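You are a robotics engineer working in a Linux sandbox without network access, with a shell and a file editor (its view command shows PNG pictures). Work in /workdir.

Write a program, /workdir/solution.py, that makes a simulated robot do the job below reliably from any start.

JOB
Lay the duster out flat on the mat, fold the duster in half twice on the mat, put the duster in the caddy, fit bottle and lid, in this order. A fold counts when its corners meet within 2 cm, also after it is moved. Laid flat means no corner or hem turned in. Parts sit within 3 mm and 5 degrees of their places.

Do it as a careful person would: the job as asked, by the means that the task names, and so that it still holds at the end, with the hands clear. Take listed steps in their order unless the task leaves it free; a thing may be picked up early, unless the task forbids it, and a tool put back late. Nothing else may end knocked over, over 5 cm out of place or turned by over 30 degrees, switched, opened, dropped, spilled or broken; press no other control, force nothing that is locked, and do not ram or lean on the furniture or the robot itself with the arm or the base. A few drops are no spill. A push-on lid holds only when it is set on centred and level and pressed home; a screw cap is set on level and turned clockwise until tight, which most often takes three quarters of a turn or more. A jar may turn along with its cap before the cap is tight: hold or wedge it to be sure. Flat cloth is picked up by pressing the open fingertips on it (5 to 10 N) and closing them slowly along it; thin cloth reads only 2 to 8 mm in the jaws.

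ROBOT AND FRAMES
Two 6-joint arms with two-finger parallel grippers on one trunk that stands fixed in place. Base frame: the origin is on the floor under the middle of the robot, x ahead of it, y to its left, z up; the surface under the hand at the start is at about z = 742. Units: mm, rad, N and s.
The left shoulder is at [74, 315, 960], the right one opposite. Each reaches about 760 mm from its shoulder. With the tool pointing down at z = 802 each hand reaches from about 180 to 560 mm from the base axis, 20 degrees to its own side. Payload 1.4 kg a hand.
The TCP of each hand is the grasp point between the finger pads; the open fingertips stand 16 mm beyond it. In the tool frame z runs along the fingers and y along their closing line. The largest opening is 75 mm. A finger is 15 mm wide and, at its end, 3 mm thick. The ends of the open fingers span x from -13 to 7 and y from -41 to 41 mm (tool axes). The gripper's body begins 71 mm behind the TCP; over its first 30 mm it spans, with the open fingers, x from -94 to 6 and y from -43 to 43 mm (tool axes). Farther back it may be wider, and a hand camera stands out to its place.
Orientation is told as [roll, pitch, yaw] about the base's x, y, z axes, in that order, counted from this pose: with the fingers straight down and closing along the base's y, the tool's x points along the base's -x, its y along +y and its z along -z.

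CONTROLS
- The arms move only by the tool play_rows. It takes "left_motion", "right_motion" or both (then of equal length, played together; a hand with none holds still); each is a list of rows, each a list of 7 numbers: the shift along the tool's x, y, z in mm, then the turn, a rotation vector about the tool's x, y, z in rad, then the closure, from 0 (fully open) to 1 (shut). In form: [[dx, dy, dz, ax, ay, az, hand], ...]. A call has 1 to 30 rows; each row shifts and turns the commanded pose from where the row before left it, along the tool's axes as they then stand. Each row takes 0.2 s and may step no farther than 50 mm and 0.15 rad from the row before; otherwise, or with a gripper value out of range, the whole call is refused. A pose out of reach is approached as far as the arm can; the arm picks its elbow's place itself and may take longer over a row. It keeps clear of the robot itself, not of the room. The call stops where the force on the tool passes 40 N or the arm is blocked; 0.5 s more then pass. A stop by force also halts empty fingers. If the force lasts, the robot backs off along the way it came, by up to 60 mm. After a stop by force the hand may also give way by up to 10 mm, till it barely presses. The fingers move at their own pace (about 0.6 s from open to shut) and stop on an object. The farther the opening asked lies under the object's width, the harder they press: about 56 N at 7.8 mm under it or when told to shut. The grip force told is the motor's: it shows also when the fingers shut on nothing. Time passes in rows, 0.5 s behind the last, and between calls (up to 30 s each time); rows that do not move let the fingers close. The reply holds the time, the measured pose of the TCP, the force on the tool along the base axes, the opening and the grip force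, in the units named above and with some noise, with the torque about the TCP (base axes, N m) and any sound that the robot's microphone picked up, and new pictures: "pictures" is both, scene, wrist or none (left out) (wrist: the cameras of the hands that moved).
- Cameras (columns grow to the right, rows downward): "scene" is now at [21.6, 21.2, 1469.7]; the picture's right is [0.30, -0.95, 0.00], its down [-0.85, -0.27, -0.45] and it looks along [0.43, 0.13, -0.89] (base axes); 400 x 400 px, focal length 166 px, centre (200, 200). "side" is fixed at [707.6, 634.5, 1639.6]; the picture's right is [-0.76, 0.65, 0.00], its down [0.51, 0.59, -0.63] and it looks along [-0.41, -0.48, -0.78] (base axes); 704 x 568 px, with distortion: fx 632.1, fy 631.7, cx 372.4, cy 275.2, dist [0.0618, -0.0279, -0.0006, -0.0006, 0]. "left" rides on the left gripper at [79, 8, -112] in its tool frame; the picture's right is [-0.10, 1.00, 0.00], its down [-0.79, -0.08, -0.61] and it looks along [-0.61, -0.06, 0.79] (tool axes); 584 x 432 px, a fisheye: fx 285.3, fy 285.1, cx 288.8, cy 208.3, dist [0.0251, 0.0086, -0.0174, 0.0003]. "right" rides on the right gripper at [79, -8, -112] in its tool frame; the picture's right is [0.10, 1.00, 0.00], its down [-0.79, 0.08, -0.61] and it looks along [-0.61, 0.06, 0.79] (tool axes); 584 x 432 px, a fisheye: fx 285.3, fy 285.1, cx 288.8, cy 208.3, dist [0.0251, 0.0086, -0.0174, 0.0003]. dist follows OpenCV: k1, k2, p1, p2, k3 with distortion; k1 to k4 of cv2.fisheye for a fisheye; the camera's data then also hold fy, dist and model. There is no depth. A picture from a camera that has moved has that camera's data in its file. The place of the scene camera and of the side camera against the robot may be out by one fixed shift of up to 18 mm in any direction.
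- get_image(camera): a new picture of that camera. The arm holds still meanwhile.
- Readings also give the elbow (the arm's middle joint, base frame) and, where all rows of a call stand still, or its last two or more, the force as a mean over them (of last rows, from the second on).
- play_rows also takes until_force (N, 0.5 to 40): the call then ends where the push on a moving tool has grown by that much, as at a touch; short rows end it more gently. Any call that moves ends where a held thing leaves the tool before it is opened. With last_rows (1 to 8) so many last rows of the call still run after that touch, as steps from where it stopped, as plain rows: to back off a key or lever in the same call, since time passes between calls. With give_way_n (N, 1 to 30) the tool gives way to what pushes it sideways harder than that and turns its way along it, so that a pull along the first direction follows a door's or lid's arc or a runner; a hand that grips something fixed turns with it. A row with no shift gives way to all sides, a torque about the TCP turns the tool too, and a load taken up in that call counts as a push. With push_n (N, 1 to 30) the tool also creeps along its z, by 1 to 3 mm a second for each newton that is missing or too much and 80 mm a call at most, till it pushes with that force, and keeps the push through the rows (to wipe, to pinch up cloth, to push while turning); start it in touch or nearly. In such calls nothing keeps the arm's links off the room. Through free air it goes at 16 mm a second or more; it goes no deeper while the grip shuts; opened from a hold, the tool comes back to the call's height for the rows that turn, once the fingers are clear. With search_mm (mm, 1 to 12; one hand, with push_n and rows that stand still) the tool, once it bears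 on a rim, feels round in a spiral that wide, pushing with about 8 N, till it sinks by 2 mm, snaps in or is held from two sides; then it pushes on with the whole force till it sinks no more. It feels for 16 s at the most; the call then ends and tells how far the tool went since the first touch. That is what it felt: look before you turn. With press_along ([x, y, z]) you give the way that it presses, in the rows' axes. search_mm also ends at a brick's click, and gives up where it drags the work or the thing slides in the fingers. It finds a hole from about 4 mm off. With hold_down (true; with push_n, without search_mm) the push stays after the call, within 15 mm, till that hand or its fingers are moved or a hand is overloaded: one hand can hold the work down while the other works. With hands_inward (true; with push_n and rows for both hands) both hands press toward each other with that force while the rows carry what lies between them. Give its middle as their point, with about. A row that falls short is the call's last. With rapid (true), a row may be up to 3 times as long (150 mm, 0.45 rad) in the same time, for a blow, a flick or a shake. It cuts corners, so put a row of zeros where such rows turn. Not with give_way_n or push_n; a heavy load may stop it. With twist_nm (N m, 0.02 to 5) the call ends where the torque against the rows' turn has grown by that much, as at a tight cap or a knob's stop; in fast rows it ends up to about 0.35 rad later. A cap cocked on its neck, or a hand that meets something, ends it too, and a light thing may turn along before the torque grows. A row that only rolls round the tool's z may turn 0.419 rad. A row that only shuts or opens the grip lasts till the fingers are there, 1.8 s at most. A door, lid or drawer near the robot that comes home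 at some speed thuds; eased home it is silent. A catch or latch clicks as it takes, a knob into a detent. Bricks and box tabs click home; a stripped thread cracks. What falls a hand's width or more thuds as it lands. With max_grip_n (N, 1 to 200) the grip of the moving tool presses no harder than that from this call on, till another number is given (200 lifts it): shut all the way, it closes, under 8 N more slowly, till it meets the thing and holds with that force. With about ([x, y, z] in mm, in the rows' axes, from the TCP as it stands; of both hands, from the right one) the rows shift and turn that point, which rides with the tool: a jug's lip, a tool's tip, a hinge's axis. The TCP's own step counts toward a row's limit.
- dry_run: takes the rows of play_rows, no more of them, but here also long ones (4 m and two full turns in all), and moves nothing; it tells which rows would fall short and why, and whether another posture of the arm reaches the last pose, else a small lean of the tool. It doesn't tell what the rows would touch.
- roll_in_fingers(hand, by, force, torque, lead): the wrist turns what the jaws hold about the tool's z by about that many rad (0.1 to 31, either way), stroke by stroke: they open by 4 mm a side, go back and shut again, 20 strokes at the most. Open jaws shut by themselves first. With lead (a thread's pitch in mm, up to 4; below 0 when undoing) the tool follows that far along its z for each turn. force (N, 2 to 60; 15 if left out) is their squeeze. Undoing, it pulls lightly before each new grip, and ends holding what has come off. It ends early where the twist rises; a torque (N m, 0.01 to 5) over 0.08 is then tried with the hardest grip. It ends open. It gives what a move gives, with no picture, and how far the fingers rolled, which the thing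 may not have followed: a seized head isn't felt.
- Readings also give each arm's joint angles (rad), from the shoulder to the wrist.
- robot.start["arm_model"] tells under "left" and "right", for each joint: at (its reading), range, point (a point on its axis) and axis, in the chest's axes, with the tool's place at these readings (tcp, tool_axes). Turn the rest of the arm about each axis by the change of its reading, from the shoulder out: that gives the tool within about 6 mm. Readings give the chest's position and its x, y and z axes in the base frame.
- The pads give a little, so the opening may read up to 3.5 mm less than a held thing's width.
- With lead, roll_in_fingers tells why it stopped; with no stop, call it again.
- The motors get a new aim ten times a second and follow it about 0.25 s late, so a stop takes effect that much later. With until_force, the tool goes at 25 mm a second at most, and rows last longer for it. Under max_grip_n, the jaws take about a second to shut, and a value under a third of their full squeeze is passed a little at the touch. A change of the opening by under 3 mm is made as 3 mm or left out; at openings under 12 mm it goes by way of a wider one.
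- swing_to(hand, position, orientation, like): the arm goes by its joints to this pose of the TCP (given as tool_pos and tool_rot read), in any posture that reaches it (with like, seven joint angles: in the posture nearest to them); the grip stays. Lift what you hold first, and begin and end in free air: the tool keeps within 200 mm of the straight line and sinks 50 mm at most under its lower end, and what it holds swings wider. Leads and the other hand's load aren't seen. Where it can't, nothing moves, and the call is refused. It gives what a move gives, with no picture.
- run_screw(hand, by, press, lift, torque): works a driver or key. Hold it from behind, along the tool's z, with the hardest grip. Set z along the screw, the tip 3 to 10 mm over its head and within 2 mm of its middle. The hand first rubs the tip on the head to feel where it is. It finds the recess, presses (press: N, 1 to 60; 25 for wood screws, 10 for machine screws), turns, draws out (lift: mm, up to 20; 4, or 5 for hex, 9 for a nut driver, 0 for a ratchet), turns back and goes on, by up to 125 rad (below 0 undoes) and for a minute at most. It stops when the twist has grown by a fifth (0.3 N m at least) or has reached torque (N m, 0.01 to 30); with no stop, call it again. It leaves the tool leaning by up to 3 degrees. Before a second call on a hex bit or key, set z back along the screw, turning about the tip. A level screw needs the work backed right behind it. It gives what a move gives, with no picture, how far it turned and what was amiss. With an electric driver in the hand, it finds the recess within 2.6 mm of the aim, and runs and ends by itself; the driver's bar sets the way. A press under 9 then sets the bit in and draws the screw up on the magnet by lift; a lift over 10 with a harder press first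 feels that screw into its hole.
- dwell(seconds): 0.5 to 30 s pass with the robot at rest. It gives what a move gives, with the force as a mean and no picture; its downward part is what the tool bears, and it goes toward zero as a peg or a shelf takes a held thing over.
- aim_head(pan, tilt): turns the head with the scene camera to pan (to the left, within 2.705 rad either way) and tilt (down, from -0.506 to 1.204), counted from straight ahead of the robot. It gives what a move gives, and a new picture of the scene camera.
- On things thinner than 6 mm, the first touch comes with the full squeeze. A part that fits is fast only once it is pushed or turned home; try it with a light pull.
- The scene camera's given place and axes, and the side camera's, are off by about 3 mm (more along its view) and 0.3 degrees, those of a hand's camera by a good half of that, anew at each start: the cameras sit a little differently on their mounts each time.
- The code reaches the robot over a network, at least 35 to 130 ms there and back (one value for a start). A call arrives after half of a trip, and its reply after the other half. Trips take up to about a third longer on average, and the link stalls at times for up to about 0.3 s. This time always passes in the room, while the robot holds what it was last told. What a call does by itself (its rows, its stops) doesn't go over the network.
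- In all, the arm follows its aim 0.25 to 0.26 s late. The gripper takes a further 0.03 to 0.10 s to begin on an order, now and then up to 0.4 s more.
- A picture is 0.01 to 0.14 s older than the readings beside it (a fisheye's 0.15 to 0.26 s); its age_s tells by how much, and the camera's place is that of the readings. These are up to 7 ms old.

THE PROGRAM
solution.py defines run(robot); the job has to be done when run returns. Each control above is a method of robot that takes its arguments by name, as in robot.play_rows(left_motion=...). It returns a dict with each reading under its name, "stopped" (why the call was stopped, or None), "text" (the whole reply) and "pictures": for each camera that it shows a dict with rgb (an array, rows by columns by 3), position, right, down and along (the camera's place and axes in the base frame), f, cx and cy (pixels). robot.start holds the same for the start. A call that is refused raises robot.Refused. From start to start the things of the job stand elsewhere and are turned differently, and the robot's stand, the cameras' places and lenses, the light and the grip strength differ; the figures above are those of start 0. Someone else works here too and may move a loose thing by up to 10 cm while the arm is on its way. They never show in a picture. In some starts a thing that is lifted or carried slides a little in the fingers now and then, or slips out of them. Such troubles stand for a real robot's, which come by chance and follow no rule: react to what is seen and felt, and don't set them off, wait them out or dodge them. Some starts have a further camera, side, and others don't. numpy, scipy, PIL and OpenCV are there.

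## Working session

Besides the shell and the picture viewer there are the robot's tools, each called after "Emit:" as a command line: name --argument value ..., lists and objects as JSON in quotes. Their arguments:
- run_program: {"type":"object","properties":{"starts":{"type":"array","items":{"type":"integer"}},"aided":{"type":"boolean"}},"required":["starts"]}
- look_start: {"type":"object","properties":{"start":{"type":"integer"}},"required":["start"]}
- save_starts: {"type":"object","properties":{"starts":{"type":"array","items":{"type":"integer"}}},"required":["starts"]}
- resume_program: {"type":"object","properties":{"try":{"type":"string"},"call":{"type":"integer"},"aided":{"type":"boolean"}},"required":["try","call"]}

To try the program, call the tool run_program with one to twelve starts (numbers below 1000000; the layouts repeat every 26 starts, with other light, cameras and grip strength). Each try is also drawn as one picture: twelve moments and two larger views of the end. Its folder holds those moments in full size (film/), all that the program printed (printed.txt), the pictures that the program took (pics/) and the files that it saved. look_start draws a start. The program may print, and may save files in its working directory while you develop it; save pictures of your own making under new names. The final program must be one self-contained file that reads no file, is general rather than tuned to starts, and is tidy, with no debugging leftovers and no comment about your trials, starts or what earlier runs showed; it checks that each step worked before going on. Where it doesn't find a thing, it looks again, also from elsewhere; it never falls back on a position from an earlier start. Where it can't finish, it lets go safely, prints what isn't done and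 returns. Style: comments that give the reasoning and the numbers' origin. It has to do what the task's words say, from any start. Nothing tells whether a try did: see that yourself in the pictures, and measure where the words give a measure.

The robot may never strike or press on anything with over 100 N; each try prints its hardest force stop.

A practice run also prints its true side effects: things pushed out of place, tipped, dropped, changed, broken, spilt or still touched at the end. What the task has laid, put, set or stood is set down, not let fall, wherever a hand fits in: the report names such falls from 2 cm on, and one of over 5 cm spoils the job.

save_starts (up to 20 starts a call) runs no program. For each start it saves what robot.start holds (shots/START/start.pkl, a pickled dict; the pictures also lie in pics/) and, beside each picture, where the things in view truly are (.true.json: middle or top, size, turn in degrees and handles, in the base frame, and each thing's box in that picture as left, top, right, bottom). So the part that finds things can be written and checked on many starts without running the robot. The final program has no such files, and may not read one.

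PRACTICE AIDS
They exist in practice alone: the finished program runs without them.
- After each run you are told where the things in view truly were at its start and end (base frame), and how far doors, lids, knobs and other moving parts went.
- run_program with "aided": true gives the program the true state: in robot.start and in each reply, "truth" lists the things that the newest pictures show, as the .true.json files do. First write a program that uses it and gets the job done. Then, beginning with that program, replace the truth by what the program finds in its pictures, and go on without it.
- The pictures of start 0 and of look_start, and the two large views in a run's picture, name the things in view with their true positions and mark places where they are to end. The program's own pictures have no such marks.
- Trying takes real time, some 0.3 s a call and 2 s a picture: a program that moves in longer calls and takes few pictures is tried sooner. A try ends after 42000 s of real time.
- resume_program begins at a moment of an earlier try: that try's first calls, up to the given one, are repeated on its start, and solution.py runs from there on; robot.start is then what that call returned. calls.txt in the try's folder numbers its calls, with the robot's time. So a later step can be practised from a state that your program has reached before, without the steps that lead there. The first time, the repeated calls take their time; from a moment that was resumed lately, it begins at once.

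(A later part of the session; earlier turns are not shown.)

```bash
cd /workdir && cat src/p03_arm.py
```

```text
# ----------------------------------------------------------------------------
# The arms: self-calibration on the mat, and moves that allow for friction
# ----------------------------------------------------------------------------

class Calibration:
    """Kalman filter for how an arm truly stands, given its readings.

    The readings are off by up to 6 degrees. Every hand picture that shows the
    mat's edges tells the camera's true pose, and so trains this model. All
    places in the program are thereby counted from the mat.

    Unknowns, as (mean, spread), from fits of this model to the arms:"""

    PRIOR = np.array(
        [(0, .015), (0, .02), (0, .02), (0, .05), (0, .05), (0, .06)]              # joint offsets, rad
        + [(.42, .15), (.08, .05), (.05, .05), (.07, .1), (.15, .1), (.12, .1)]    # twist per rad of lag
        + [(0, 1e-6), (.0008, .0005), (0, .0015), (.007, .004), (.008, .01), (.004, .01)]  # sag per N m
        + [(0, 1.5), (0, 1.5), (0, 4), (0, .003), (0, .003), (0, .003)]            # tool shift and turn
        + [(6, 14), (0, 14), (0, 5), (0, .008), (-.015, .008)])                    # base shift and lean
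    UNMODELLED = np.diag(np.square([0.8, 0.8, 0.6, 0.002, 0.002, 0.002]))          # what such fits leave

    def __init__(self, hand):
        self.hand = hand
        self.mean = self.PRIOR[:, 0].copy()
        self.cov = np.diag(self.PRIOR[:, 1] ** 2)

    def pose(self, q, lag):
        """The true TCP and tool axes, and how they change with the unknowns."""
        p, rot, points, axes = forward(self.hand, q)
        # Rough masses (kg) of the links and the hand; only the trend with posture matters.
        masses = [(1, points[1:3].mean(0), 1.2), (2, points[2:4].mean(0), 1.0),
                  (4, points[4], 0.85), (5, p - rot @ (30, 0, 95), 0.8)]
        load = 9.81e-3 * sum(m * (np.arange(6) <= link) * cross2(c - points, axes) for link, c, m in masses)
        m = self.mean
        p, rot, points, axes = forward(self.hand, q + m[:6] + m[6:12] * lag + m[12:18] * load)
        joints = np.vstack([np.cross(axes, p - points).T, axes.T])
        arm, lean = p + rot @ m[18:21] - points[0], turn([m[27], m[28], 0])
        base = np.vstack([np.c_[np.eye(3), np.cross(np.eye(3)[:2], arm).T], np.c_[np.zeros((3, 3)), np.eye(3)[:, :2]]])
        slope = np.hstack([joints, joints * lag, joints * load, np.kron(np.eye(2), rot), base])
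        return points[0] + m[24:27] + lean @ arm, lean @ rot @ turn(m[21:24]), slope

    def joints_for(self, p, rot):
        """The readings at which the tool truly has this pose. At an end stop it gives up 1 degree rather than 1 mm."""
        q, weights = np.clip(inverse(self.hand, p, rot)[0], JOINT_MIN, JOINT_MAX), np.repeat((1, 57), 3)
        for _ in range(6):
            true_p, true_rot, slope = self.pose(q, np.zeros(6))
            error = weights * np.r_[p - true_p, turn_vector(rot @ true_rot.T)]
            bounds = np.maximum(JOINT_MIN - q, -0.3), np.minimum(JOINT_MAX - q, 0.3)
            step = lsq_linear(weights[:, None] * slope[:, :6], error, bounds, method="bvls").x
            q = q + step
            if norm(step) < 0.002:
                break
        return q

    def correct(self, view, read, q, lag, mat):
        """Gives the view its true place, and the tool's as view.tool; learns from the mat's edges, if given."""
        p, rot, slope = self.pose(q, lag)
        offset, mount = read[1].T @ (view.p - read[0]), read[1].T @ view.rot
        rays = []
        if mat is not None:
            rays = view.rays(mat_border(view))
            rays = rays[np.abs(mat.outside(border_misfit(mat, MAT_Z, rays, p + rot @ offset, rot @ mount)[1])) < 90]
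        spread = slope @ self.cov @ slope.T + self.UNMODELLED
        whiten = np.linalg.cholesky(np.linalg.inv(spread)).T
        x, view.support = np.zeros(6), 0

        def misfit(x):
            tool = turn(x[3:]) @ rot
            return view.focal[0] * border_misfit(mat, MAT_Z, rays, p + x[:3] + tool @ offset, tool @ mount)[0]

        def slope_at(x):
            steps = np.diag([0.1] * 3 + [0.0003] * 3)
            return np.array([(misfit(x + s) - misfit(x - s)) / (2 * s.sum()) for s in steps]).T

        if len(rays) >= 30:
            # Neighbouring border points err together, so each counts as if good to 1 px only.
            first = np.clip(view.focal[0] * np.sqrt(np.trace(spread[3:, 3:])) + 2, 3, 25)
            for width in np.repeat(np.geomspace(first, 0.7, 5), 3):
                r, grad = misfit(x), slope_at(x)
                # What hides the mat gives false edges inside it, never outside.
                weight = 1 / (1 + (r / width / np.where(r > 0, 1 + width / 8, 1)) ** 2) ** 2 / max(width / 2, 1) ** 2
                info = grad.T @ (weight[:, None] * grad)
                pull = grad.T @ (weight * (grad @ x - r))
                x = np.linalg.solve(info + whiten.T @ whiten, pull)
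            r = misfit(x)
            support = int(np.sum(np.abs(r) < 0.8))
            if support >= max(25, 0.4 * len(r)) and np.mean(r > 2.5) < 0.08 and norm(whiten @ x) < 7:
                view.support = support
                gain = self.cov @ slope.T @ whiten.T @ whiten
                self.mean += gain @ x
                self.cov -= gain @ (spread - np.linalg.inv(info + whiten.T @ whiten)) @ gain.T
            else:
                x = np.zeros(6)
        view.tool = p + x[:3], turn(x[3:]) @ rot
        view.p, view.rot = view.tool[0] + view.tool[1] @ offset, view.tool[1] @ mount
        view.surprise = x


class Arm:
    # Friction leaves each joint about this far short of its command (readings against commands).
    FRICTION = np.array([0.005, 0.018, 0.016, 0.011, 0.010, 0.009])
    STIFFNESS = np.array([80.0, 80.0, 80.0, 10.0, 10.0, 10.0])   # N m / rad; agrees with the force readings

    def __init__(self, hand, reply):
        self.hand = hand
        self.calibration = Calibration(hand)
        self.closure = 0.0
        self.grip = None    # how it pinches the duster, while it does
        self.in_step = True     # whether the commanded pose is known exactly
        self.take(reply)
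        self.anchor()

    def take(self, reply):
        rot = Rotation.from_euler("xyz", reply[self.hand + "_tool_rot"]).as_matrix() @ FINGERS_DOWN
        self.read = np.array(reply[self.hand + "_tool_pos"], float), rot
        self.q = inverse(self.hand, *self.read)[0]
        self.width, self.joints = reply[self.hand + "_width"], list(reply[self.hand + "_joint angles"])
        self.squeeze = reply[self.hand + "_finger_force"]
        self.force = np.array(reply.get(self.hand + "_mean force", reply[self.hand + "_force"]), float)

    def anchor(self):
        """Takes the present readings for the commanded pose."""
        self.sent, self.aim, self.lead = self.read, self.q.copy(), np.zeros(6)
        self.goal = self.pose()
        self.stance = stance_of(*self.goal)

    def lag(self):
        return np.clip(self.q - inverse(self.hand, *self.sent)[0], -0.04, 0.04)

    def pose(self):
        return self.calibration.pose(self.q, self.lag())[:2]

    def tips(self):
        p, rot = self.pose()
        return p + rot @ (-3, 0, TIP)

    def command(self, q):
        """Joint command that brings the arm to q: it leads by the friction, the way each joint goes."""
        step = q - self.aim
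        moving = np.abs(step) > 0.0015
        self.lead = np.where(moving, np.sign(step) * self.FRICTION, self.lead)
        self.aim = np.where(moving, q, self.aim)
        return np.clip(q + self.lead, JOINT_MIN - 0.03, JOINT_MAX + 0.03)

    def pushing(self, pose, force, point=(-3, 0, TIP)):
        """Joint command for a pose in which a point of the tool bears on something: it bends the soft joints just so far."""
        self.goal, q = pose, self.calibration.joints_for(*pose)
        p, rot, points, axes = forward(self.hand, q)
        return self.command(q + np.cross(axes, p + rot @ point - points) @ force / 1000 / self.STIFFNESS)

    def row_to(self, q, closure):
        p, rot = forward(self.hand, q)[:2]
        row = [*(self.sent[1].T @ (p - self.sent[0])), *turn_vector(self.sent[1].T @ rot), closure]
        self.sent = p, rot
        return [float(v) for v in row]


def rest_stance(hand):
    """Up and out to the side, out of the other hand's way and of the head's view."""
    return Stance((280, 400 * SIDE[hand], 965), 0, 0.15)


def raised(hand, p, rot):
    """This pose moved up over everything on the table, and inward where the reach asks for it."""
    inward = -at(along(bearing(hand, p)), 0)
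    for back in range(0, 120, 15):
        higher = at(p, max(p[2], 915)) + back * inward
        if reaches(hand, higher, rot, spare=5, margin=0):
            return higher, rot
    return p, rot


def rows_needed(hand, q0, q1):
    """A row may go 50 mm and 0.15 rad at most; the fastest eighth of the move sets the pace.

    Shoulder and elbow lift the arm's weight, and fall behind if asked for more than 0.1 rad a row."""
    poses = [forward(hand, q)[:2] for q in np.linspace(q0, q1, 9)]
    pace = max(max(norm(p1 - p0) / 46, norm(turn_vector(rot0.T @ rot1)) / 0.138)
               for (p0, rot0), (p1, rot1) in zip(poses, poses[1:]))
    return max(1, int(np.ceil(8 * pace)), int(np.ceil((np.abs(q1 - q0) / (.14, .1, .1, .16, .16, .16)).max())))


def straight(starts, legs):
    """The hands' stances at each row on straight lines; each leg is ({hand: stance}, mm to a row)."""
    for goals, step in legs:
        # The yaw is counted from the arm's bearing, so it never passes the last joint's end stops.
        ends = {hand: [np.r_[s.tips, wrap(s.yaw - bearing(hand, s.tips)), s.pitch, s.roll] for s in (starts[hand], goal)]
                for hand, goal in goals.items()}
        count = int(np.ceil(max(max(norm((b - a)[:3]) / step, norm((b - a)[3:]) / 0.12, 1) for a, b in ends.values())))
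        for share in np.arange(1, count + 1) / count:
            between = {hand: a + share * (b - a) for hand, (a, b) in ends.items()}
            yield {hand: Stance(x[:3], x[3] + bearing(hand, x), *x[4:]) for hand, x in between.items()}
        starts = goals


class Rig:
    """Both arms and the cameras. Poses given to it are true ones: (TCP, tool axes)."""

    def __init__(self, robot):
        self.robot = robot
        self.arms = {hand: Arm(hand, robot.start) for hand in SIDE}
        self.mat = self.caddy = None
        self.floor = None   # the part of the mat that is clear of other things
        self.room = {}      # boxes to keep out of, by name, as (footprint, top)
        self.chance = np.random.default_rng(0)      # so that no second look is from just the same place

    def take(self, reply):
        for arm in self.arms.values():
            arm.take(reply)
        return reply

    def angles(self, hand):
        return inverse(hand, *self.arms[hand].goal)[0]

    def room_gap(self, hand, q):
        """How clear one arm is of the table, the boxes and the robot's body."""
        shape = balls(hand, q)
        gaps = [body_gap(hand, q), (shape[1:, 2] - shape[1:, 3]).min() - MAT_Z]
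        for square, top in self.room.values():
            gaps.append((np.hypot(square.distance(shape), np.maximum(shape[:, 2] - top, 0)) - shape[:, 3]).min())
        return min(gaps)

    def arms_gap(self, angles):
        """How clear the arms are of each other with these hands at these joint angles, and the other as it stands.

        The robot refuses a row by its own readings, so those must be clear too; 12 mm are for the commands' lead."""
        angles = {hand: angles[hand] if hand in angles else self.angles(hand) for hand in SIDE}
        least = gap(*(balls(hand, q) for hand, q in angles.items()))
        if least < 60:
            errors = {hand: arm.calibration.mean for hand, arm in self.arms.items()}
            least = min(least + 6, gap(*(balls(hand, q - errors[hand][:6]) - np.r_[errors[hand][24:27], 0]
                                         for hand, q in angles.items())))
        return least - 12

    def clearance(self, angles):
        return min(self.arms_gap(angles), *(self.room_gap(hand, q) for hand, q in angles.items()))

    def stance_gap(self, *steps):
        """The least clearance in mm over these {hand: stance}."""
        return min(self.clearance(angles_of(poses_of(stances))) for stances in steps)

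    def kept_apart(self, stances):
        """Where the arms would meet, these hands lean away from each other until they don't."""
        left, right = (stances.get(hand, arm.stance).tips for hand, arm in self.arms.items())
        inward, best = unit(unit((right - left)[:2]) + (0, -1)), (-np.inf, stances)
        for lean in np.arange(0, 0.9, 0.04):
            leant = {hand: stance.swung(SIDE[hand] * lean * inward) for hand, stance in stances.items()}
            best = max(best, (self.arms_gap(angles_of(poses_of(leant))), leant), key=lambda b: b[0])
            if best[0] >= 0:
                break
        return best[1]

    def play(self, commands, still=0, **options):
        """Plays joint commands, given for each hand as a list of (angles, closure)."""
        steps = {hand: [] for hand in commands}
        last = {hand: inverse(hand, *self.arms[hand].sent)[0] for hand in commands}
        for step in zip(*commands.values()):
            parts = 1 if options.get("rapid") else max(rows_needed(hand, last[hand], q) for hand, (q, _) in zip(commands, step))
            for hand, (q, closure) in zip(commands, step):
                steps[hand] += [(between, closure) for between in np.linspace(last[hand], q, parts + 1)[1:]]
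                last[hand], self.arms[hand].closure = q, closure
        for hand in commands:
            steps[hand] += [(last[hand], self.arms[hand].closure)] * still
        count = max(map(len, steps.values()))
        for first in range(0, count, 30):
            before = {hand: self.arms[hand].sent for hand in commands}
            rows = {hand + "_motion": [self.arms[hand].row_to(*step) for step in steps[hand][first:first + 30]]
                    for hand in commands}
            try:
                reply = self.take(self.robot.play_rows(**rows, **options))
            except self.robot.Refused as refusal:
                for hand, sent in before.items():
                    self.arms[hand].anchor()
                    self.arms[hand].sent = sent
                raise Knocked(str(refusal))
            # A row that falls short ends the call as well, but is told under a name of its own.
            stopped = reply["stopped"] or next((name for name in reply if "out of reach" in name), None)
            if not stopped:
                continue
            say('SHORT', [reply[n] for n in reply if 'out of reach' in n], 'gap', self.arms_gap({h: a.q + a.calibration.mean[:6] for h, a in self.arms.items()}), [np.round(a.q, 3).tolist() for a in self.arms.values()]) #DEV
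            for arm in self.arms.values():     # after a stop the robot commands the pose that it measures
                arm.sent, arm.in_step = arm.read if arm.hand in commands else arm.sent, False
            if "left the tool" not in stopped or any(self.arms[hand].grip is None for hand in commands):
                for hand in commands:
                    self.arms[hand].anchor()
                raise Knocked(stopped)
            # Cloth that shifts between closing jaws stops a call too, so go on; the caller checks its grip.
            row = re.search(r"row (\d+)", stopped)
            done = min(first + (int(row.group(1)) if row else 30), count - 1)
            return self.play({hand: steps[hand][done:] for hand in commands}, **options)

    def fall_into_step(self, hand):
        """Rows only shift the commanded pose. After a call was cut short, this tells the robot the pose itself."""
        arm = self.arms[hand]
        angles = Rotation.from_matrix(arm.sent[1] @ FINGERS_DOWN).as_euler("xyz")
        try:
            before = arm.read[0] #DEV
            self.take(self.robot.swing_to(hand=hand, position=arm.sent[0].tolist(), orientation=angles.tolist(), like=arm.joints))
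            say('INSTEP', hand, arm.read[0] - before) #DEV
            arm.in_step = True
        except self.robot.Refused as refusal:
            print("swing_to:", refusal)

    def follow(self, path, still=0, **options):
        """Goes by the joints through a list of {hand: pose}, a row or more to each."""
        commands = {}
        for hand, goal in path[-1].items():
            arm = self.arms[hand]
            commands[hand] = [(arm.command(arm.calibration.joints_for(*poses[hand])), arm.closure) for poses in path]
            arm.goal = goal
        self.play(commands, still, **options)

    def parted(self, poses):
        """Poses a little way off, to which these hands get with the arms drawing apart from the start."""
        start = angles_of(poses)

        def moved(hand, outward, up):
            q = inverse(hand, poses[hand][0] + up * UP, poses[hand][1])[0]
            return q - (outward, 0, 0, 0, 0, 0)

        def merit(end):
            steps = [{hand: start[hand] + share * (q - start[hand]) for hand, q in end.items()} for share in (0.1, 0.4, 1)]
            room = min(0, *(self.room_gap(hand, q) for step in steps for hand, q in step.items()))
            return np.dot([self.arms_gap(step) for step in steps], (6, 1, 0.3)) + 8 * room

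        ways = [[moved(hand, outward, up) for outward in (0, 0.2) for up in (0, 40) if up or not outward or p[2] > 790]
                for hand, (p, _) in poses.items()]
        best = max((dict(zip(poses, ends)) for ends in product(*ways)), key=merit)
        return {hand: forward(hand, q)[:2] for hand, q in best.items()}

    def swing(self, goals, still=0):
        """By the joints to these poses or stances, round about if the straight way is not clear."""
        poses = {hand: goal.pose(hand) if isinstance(goal, Stance) else goal for hand, goal in goals.items()}
        now, first = {hand: self.arms[hand].goal for hand in goals}, []

        def aside(where):
            return {hand: stance_of(*pose).moved((0, 55 * SIDE[hand], 45)).pose(hand) for hand, pose in where.items()}

        def least_gap(route):
            stops = [np.array([*angles_of(stop).values()]) for stop in [now] + route + [poses]]
            return min(self.clearance(dict(zip(poses, q))) for a, b in zip(stops, stops[1:]) for q in np.linspace(a, b, 12))

        if self.arms_gap({}) < -5:  # from so near, the robot lets the arms only part
            now = self.parted(now)
            first = [now]
        rest = {hand: rest_stance(hand).pose(hand) for hand in goals}
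        risen, above = ({hand: raised(hand, *where[hand]) for hand in goals} for where in (now, poses))
        routes = [[], [above], [risen], [risen, above], [aside(poses)], [aside(now)], [aside(now), aside(poses)],
                  [risen, aside(above), aside(poses)], [aside(now), aside(risen), aside(above), aside(poses)]]
        routes += [[risen, {**risen, hand: above[hand]}, above] for hand in goals]
        routes += [[aside(risen), rest, {**rest, hand: aside(above)[hand]}, aside(above)] for hand in goals]
        enough = min(5, *(self.clearance(angles_of(end)) - 3 for end in (now, poses)))
        route = next((route for route in routes if least_gap(route) >= enough), None)
        if route is None:
            route = max(routes, key=least_gap)
            say('tight swing', least_gap(route), enough) #DEV
            if least_gap(route) < min(enough - 5, -18):   # more than the balls and boxes have to spare
                raise Failed("no clear way for the arm")
        for hand, goal in goals.items():
            self.arms[hand].stance = goal if isinstance(goal, Stance) else stance_of(*goal)
        self.follow(first + route + [poses], still)
        for hand in goals:
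            if not self.arms[hand].in_step:
                self.fall_into_step(hand)
                self.follow([{hand: poses[hand]}], still)

    def line(self, *legs, still=0, **options):
        """Straight from stance to stance; each leg is ({hand: stance}, mm to a row)."""
        steps = [self.kept_apart(stances) for stances in straight({hand: arm.stance for hand, arm in self.arms.items()}, legs)]
        for hand, stance in steps[-1].items():
            self.arms[hand].stance = stance
        self.follow([poses_of(stances) for stances in steps], still, **options)

    def shifted(self, hands, shift):
        return {hand: self.arms[hand].stance.moved(shift) for hand in hands}

    def press(self, hands, force, still=1):
        """Leans the fingertips on what is under them."""
        self.play({hand: [(self.arms[hand].pushing(self.arms[hand].goal, -share * force * UP), self.arms[hand].closure)
                          for share in (0.5, 1)] for hand in hands}, still)

    def rub(self, shifts, widths, force, rows, still=1):
        """Slides the hands by these shifts with a downward force, while the jaws go to these openings."""
        commands = {}
        for hand, shift in shifts.items():
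            arm = self.arms[hand]
            closures = np.linspace(arm.closure, 1 - widths[hand] / OPENING, rows + 1)[1:]
            # Small steps under 12 mm would go by way of a wider opening, so that part is one step.
            closures[:-1] = np.minimum(closures[:-1], 0.8)
            start, step, commands[hand] = arm.stance, arm.grip.step * (closures[-1] > 0.9), []
            for row, closure in enumerate(closures, 1):
                arm.stance = start.moved(shift * row / rows)
                if step:
                    arm.stance.roll = np.arcsin(step / max(OPENING * (1 - closure), 10 + 1.5 * abs(step)))
                # A row that only works the jaws may last 1.8 s; with a hair of roll it lasts 0.2 s.
                hair = (0, 0, 0, 0, 0, 0.002 * ((rows - row) % 2))
                commands[hand].append((arm.pushing(arm.stance.pose(hand), -force * UP) + hair, float(closure)))
        self.play(commands, still)

    def slide(self, legs, force):
        """Drags the fingertips over the mat with a downward force; each leg is a shift for each hand.

        The soft wrists would trail by 2 cm, so the commands also allow for friction of 0.6 times that force."""
        commands = {hand: [] for hand in legs[0]}
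        for shifts in legs:
            rows = int(np.ceil(max(map(norm, shifts.values())) / 7))
            for hand, shift in shifts.items():
                arm = self.arms[hand]
                for _ in range(rows):
                    arm.stance = arm.stance.moved(at(shift / rows, 0))
                    commands[hand].append((arm.pushing(arm.stance.pose(hand), force * at(0.6 * unit(shift), -1)), arm.closure))
        self.play(commands, still=1)

    def settle(self, hands, within=2.0, tries=3):
        """Takes out what friction has left between each hand and its goal."""
        for _ in range(tries):
            commands = {}
            for hand in hands:
                arm = self.arms[hand]
                p, rot = arm.pose()
                if norm(p - arm.goal[0]) + 100 * norm(turn_vector(rot @ arm.goal[1].T)) <= within + 0.5:
                    continue
                error = arm.calibration.joints_for(*arm.goal) - arm.calibration.joints_for(p, rot)
                lead, way = inverse(hand, *arm.sent)[0] - arm.q, np.sign(error)
                # A joint that is pushed the right way already needs the rest of the way on top;
                # one that must turn back needs its friction the other way as well.
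                moving = np.abs(error) > np.array([1, 1, 1, 2, 2, 4]) * 0.001
                arm.lead = np.where(moving, way * np.maximum(way * lead, 0.85 * Arm.FRICTION), lead)
                arm.aim = arm.q + error * moving
                commands[hand] = [(arm.aim + arm.lead, arm.closure)]
            if not commands:
                return
            self.play(commands, still=1)

    def grip(self, widths, still=0, **options):
        """Moves the jaws to these openings; the row lasts until they are there."""
        self.play({hand: [(inverse(hand, *self.arms[hand].sent)[0], 1 - width / OPENING)]
                   for hand, width in widths.items()}, still, **options)

    def look(self, hand, learn=True):
        """A picture from a hand at rest, with its true place. learn=False leaves the calibration alone."""
        arm = self.arms[hand]
        for _ in range(4):
            view = View(self.robot.get_image(camera=hand)["pictures"][hand])
            # A picture is older than its given place, so it is of use only if the arm had come to rest.
            if norm(view.p - arm.read[0] - arm.read[1] @ hand_camera(hand)[0]) < 2.5:
                break
            say('stale', norm(view.p - arm.read[0] - arm.read[1] @ hand_camera(hand)[0])) #DEV
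            self.take(self.robot.dwell(seconds=0.5))
        arm.calibration.correct(view, arm.read, arm.q, arm.lag(), self.mat if learn else None)
        rows, cols = view.rgb.shape[:2]
        covered = behind_gripper(np.stack(np.meshgrid(np.arange(cols), np.arange(rows)), -1), arm.width).astype(np.uint8)
        for *centre, radius in balls(OTHER[hand], self.angles(OTHER[hand])):
            size = view.focal[0] * (radius + 15) / max(norm(centre - view.p), 100)
            cv2.circle(covered, tuple(int(x) for x in view.project(centre)[0]), int(size), 1, -1)
        view.covered = covered > 0
        return view
```

```bash
cd /workdir && cat src/p07_pinching.py
```

```text
# ----------------------------------------------------------------------------
# Pinching the duster
# ----------------------------------------------------------------------------

PRESS = 6.0         # N; the task says 5 to 10
HELD = 0.9          # empty jaws read 0, one doubled layer about 1.6 mm
# Ways to pinch a corner, closing along one of its hems: how far the jaws' middle is along
# that hem and in from it, and their opening. The next is tried when one gets no hold.
PINCHES = [(25, 15, 42), (30, 17, 46), (39, 16, 44)]
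PITCHES = sorted(np.arange(-0.5, 0.81, 0.1), key=abs)


def survey(rig, hands, square, distance=420):
    """Looks at the duster where it should be, and again from elsewhere if part of it is hidden; None if it is not on the mat."""
    duster, views = None, []
    for _ in range(3):
        views += look_at(rig, hands, spread_over(square, MAT_Z), distance, unlike=views)
        try:
            duster = Duster(views[-len(hands):], rig.mat.centre)
        except Failed:
            square, distance = rig.mat, 480
            continue
        if duster.unseen < 15 or len(hands) == 1:
            break
        square = Square(duster.centre, 0, np.abs(duster.border - duster.centre).max())
    return duster


def stances_at(rig, hand, tips, yaws, pitches=PITCHES):
    """Ways to set both fingertips down at this place at about one of these yaws, as (cost, stance), the best first.

    Far places need the hand swung forward, which works only when it faces away from its shoulder."""
    found, home = [], bearing(hand, tips)
    wanted = wrap(np.array(yaws) - home)
    for yaw in {*np.clip(wanted[:, None] + (0, 0.2, -0.2, 0.45, -0.45, 0.8, -0.8), -1.8, 1.8).ravel()}:
        for pitch in pitches:
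            # A swung hand stands on one edge of its fingers, which should be the one at this place.
            edge = at(5 * np.clip(pitch / 0.15, -1, 1) * along(home + yaw), 6 * abs(np.sin(pitch)))
            stance = Stance(tips + edge, home + yaw, pitch)
            pose = stance.leant(hand, 0)
            if (reaches(hand, *pose, spare=20) and reaches(hand, *stance.moved(25 * UP).leant(hand, 0))
                    and rig.room_gap(hand, inverse(hand, *pose)[0]) > 0):
                found.append((2.5 * np.abs(yaw - wanted).min() + 0.8 * abs(pitch), stance))
                break
    return sorted(found, key=lambda f: f[0])


class Grip:
    """A hand's way of pinching the duster by a spot of its outline.

    The hand shifts by `draw` while the jaws shut, so that the finger on the
    side of the duster's body stays put and only the other one gathers cloth."""

    def __init__(self, spot, stance, bite, draw, cost, layers=0):
        self.spot, self.bite, self.cost = spot, bite, cost
        self.draw = float(draw @ left_of(along(stance.yaw)))
        # With one finger on the mat and one on so many layers, the hand is rolled to touch with both.
        self.step = 2.0 * layers * np.sign(self.draw)
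        self.stance = Stance(stance.tips + layers * UP, stance.yaw, stance.pitch, np.arcsin(self.step / bite))

    def shift(self, stance):
        return at(self.draw * left_of(along(stance.yaw)), 0)

    def shut(self):
        return self.stance.moved(self.shift(self.stance))

    def over(self, height):
        """A swung hand comes down along its fingers."""
        return self.stance.moved(at(-max(self.stance.pitch, 0) * max(height - 12, 0) * along(self.stance.yaw), height))

    def approach(self):
        return self.over(75).moved(at(-12 * along(self.stance.yaw), 0))

    def overhang(self, way):
        """How far the spot lies beyond the shut jaws in this direction, as the cloth lay."""
        return float((self.spot.tip - self.shut().tips)[:2] @ way)


def grips_at(rig, hand, spot, offset, closing, bite, drawn=False, cost=0.0, layers=0):
    """Grips at an offset from the spot that close along a direction, the best first."""
    tips = at(spot.tip[:2] + offset, MAT_Z)
    if any(box.distance(tips) < bite / 2 + 8 for box, _ in rig.room.values()):
        return []
    return [Grip(spot, stance, bite, drawn * bite / 2 * closing, cost + more, layers)
            for more, stance in stances_at(rig, hand, tips, heading(closing) + np.array([-0.5, 0.5]) * np.pi)]


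def spot_grips(rig, hand, spot, style=0, toward=None):
    """Grips for a corner or a point of a hem, the best first; `toward` is the way to the other hand.

    The weave bends easily only along the hems, so the jaws close along one: if they can,
    across the way to the other hand, as the ridge in them would else run on as a long pleat."""
    reach, inset, bite = PINCHES[style]
    if not isinstance(spot, Corner):
        return grips_at(rig, hand, spot, -inset * spot.out, left_of(spot.out), bite)
    if spot.angle < 1.1:    # several layers rolled to a point
        return grips_at(rig, hand, spot, -32 * spot.out, left_of(spot.out), 45)
    grips = []
    for way, run, side in zip(spot.ways, spot.runs, (1, -1)):
        offset = (reach + inset * max(1 / np.tan(spot.angle), 0)) * way + side * inset * left_of(way)
        cost = 0.6 * ramp(run, 70, 30) + (0 if toward is None else 2.5 * abs(way @ unit(toward)))
        grips += grips_at(rig, hand, spot, offset, way, bite, drawn=True, cost=cost)
    return sorted(grips, key=lambda grip: grip.cost)


def grips_gap(rig, grips):
    """The least clearance on the way down to these grips and while they shut."""
    return rig.stance_gap(*({hand: stage(grip) for hand, grip in grips.items()}
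                            for stage in (Grip.approach, lambda grip: grip.stance, Grip.shut)))


def holding(rig):
    return [hand for hand, arm in rig.arms.items() if arm.grip and arm.closure == 1 and HELD < arm.width < 24]


def find_again(view, spot):
    """How far from where it was seen before a close look shows the spot; None if the duster is not there."""
    sighting, shifts = Sighting(view, spot.tip, 90), []
    if isinstance(spot, Corner):
        for other in sighting.corners:
            point, miss = meeting((spot.eye, other.eye), (spot.tip, other.tip))
            level = view.on_plane(view.project(other.tip), spot.tip[2])[0]
            # Two looks from much the same side don't tell the height.
            crossed = norm(np.cross(unit(point - spot.eye), unit(point - other.eye))) > 0.35
            tip = point if crossed and miss < 5 and MAT_Z - 4 < point[2] < MAT_Z + 40 else level
            if other.out @ spot.out > 0.6 and norm(tip[:2] - spot.tip[:2]) < 24:
                shifts.append(at(tip - spot.tip, 0))
    elif not spot.raised:
        steps = np.arange(-20.0, 21.0)
        cells = sighting.cell(spot.tip[:2] + np.outer(steps, spot.out))
        cloth = sighting.cloth[cells]
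        edges = np.flatnonzero(cloth[:-1] & ~cloth[1:] & ~sighting.blind[cells][1:])
        shifts = [at(steps[edge] * spot.out, 0) for edge in edges]
    if shifts:
        return min(shifts, key=norm)
    inner, outer = (sighting.cell(spot.tip[:2] + np.outer(reach, spot.out)) for reach in ((-14, -32), (22, 45)))
    return np.zeros(3) if (sighting.cloth | sighting.hidden)[inner].any() and not sighting.cloth[outer].all() else None


def pinch(rig, grips, force=PRESS, lift=30):
    """Pinches up the duster with {hand: grip}, and tells which hands got hold of it.

    Someone may have moved it while the arm was on its way, so each hand looks again from close by."""
    for hand, grip in grips.items():
        rig.arms[hand].closure, rig.arms[hand].grip = 1 - grip.bite / OPENING, grip
    rig.swing({hand: grip.approach() for hand, grip in grips.items()}, still=3)
    shifts = {hand: find_again(rig.look(hand), grip.spot) if grip.spot else np.zeros(3) for hand, grip in grips.items()}
    if any(shift is None for shift in shifts.values()):
        raise Failed("the duster is no longer where it was")

    def over(height):
        return {hand: grip.over(height).moved(shifts[hand]) for hand, grip in grips.items()}

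    rig.line((over(40), 25), (over(12), 14), still=1)
    rig.settle(grips, tries=1)
    rig.line((over(2), 10))
    rig.press(grips, force)
    dev_pinch(rig, grips, shifts) #DEV
    rig.rub({hand: grip.shift(grip.stance) for hand, grip in grips.items()}, dict.fromkeys(grips, 0.0), force, 6, still=2)
    rig.line((rig.shifted(grips, 10 * UP), 8), (rig.shifted(grips, lift * UP), 15))
    say('lifted', [rig.arms[h].width for h in grips]) #DEV
    missed = [hand for hand in grips if hand not in holding(rig)]
    if missed:  # a mere wisp of cloth must not be dragged off
        rig.grip(dict.fromkeys(missed, 30))
    return [hand for hand in grips if hand not in missed]


def take_hold(rig, grips):
    """Pinches; a hand that misses tries the other ways of pinching its spot."""
    pinch(rig, grips)
    for hand, grip in grips.items():
        for style in range(1, len(PINCHES)):
            if hand in holding(rig):
                break
            # Like the first in yaw, as the way on was planned with that.
            choices = [g for g in spot_grips(rig, hand, grip.spot, style) if grips_gap(rig, {hand: g}) > 0]
            if choices:
                pinch(rig, {hand: min(choices, key=lambda g: g.cost + abs(wrap(g.stance.yaw - grip.stance.yaw)))})
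    return holding(rig)


def let_go(rig, hands, wider=22):
    """Opens on the mat as the pinch closed, and further, which smooths its ridge out again; then rises."""
    arms = {hand: rig.arms[hand] for hand in hands}
    widths = {hand: min(arm.grip.bite + wider, OPENING) for hand, arm in arms.items()}
    rig.press(hands, 2.5)
    rig.rub({hand: -arm.grip.shift(arm.stance) * widths[hand] / arm.grip.bite for hand, arm in arms.items()}, widths, 2.5, 7)
    rise(rig, hands)


def rise(rig, hands):
    for hand in hands:
        rig.arms[hand].grip = None
    rig.line((rig.shifted(hands, 20 * UP), 10), (rig.shifted(hands, 100 * UP), 40))


class TwoHands:
    """Both hands on the duster, to be moved and turned as one."""

    def __init__(self, stances):
        self.stances = stances
        left, right = stances["left"].tips, stances["right"].tips
        self.width, self.middle, self.line = norm(left - right), (left + right)[:2] / 2, heading(left - right)

    def yaw(self, hand, place, twist):
        """The hand's yaw, counted from its bearing, when it has turned along with the duster."""
        stance = self.stances[hand]
        home = bearing(hand, stance.tips)
        return wrap(stance.yaw - home) + twist + home - bearing(hand, place)

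    def over(self, middle, height, twist, width):
        places = {hand: middle + side * along(self.line + twist) * width / 2 for hand, side in SIDE.items()}
        return {hand: Stance(at(place, MAT_Z + height), bearing(hand, place) + np.clip(self.yaw(hand, place, twist), -1.8, 1.8))
                for hand, place in places.items()}


def set_down(rig):
    """Lowers whatever the hands still hold of the duster, well inside the mat's edges, and lets go."""
    hands = holding(rig)
    if hands:
        middle = np.mean([rig.arms[hand].stance.tips for hand in hands], axis=0)
        shift = at(rig.floor.nearest(middle, 130) - middle[:2], 0)
        # From over the caddy it must first clear the rim, hanging at full length.
        up = max(1020 - middle[2], 0) * UP if rig.floor.outside(middle) > 20 else 0 * UP
        rig.line((rig.shifted(hands, up), 30), (rig.shifted(hands, up + shift), 30),
                 ({hand: s.raised_to(MAT_Z + 8) for hand, s in rig.shifted(hands, shift).items()}, 20))
        let_go(rig, hands, 0)


def retreat(rig):
    """After a knock or a failed step: lets go, and gets both hands up and away."""
    for attempt in range(4):
        try:
            if attempt < 2:
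                set_down(rig)
            rig.grip(dict.fromkeys(SIDE, 55), still=2, max_grip_n=200)
            for arm in rig.arms.values():
                arm.grip = None
            low = [hand for hand, arm in rig.arms.items() if arm.stance.tips[2] < 850]
            if low and (attempt % 2 or rig.arms_gap({}) > -5):
                rig.follow([{hand: backed(rig.arms[hand].goal, distance) for hand in low} for distance in (25, 70)])
            park(rig, SIDE)
            return
        except Failed as failure:
            print("while backing off:", failure)
            say('FAILED retreat', failure) #DEV
```

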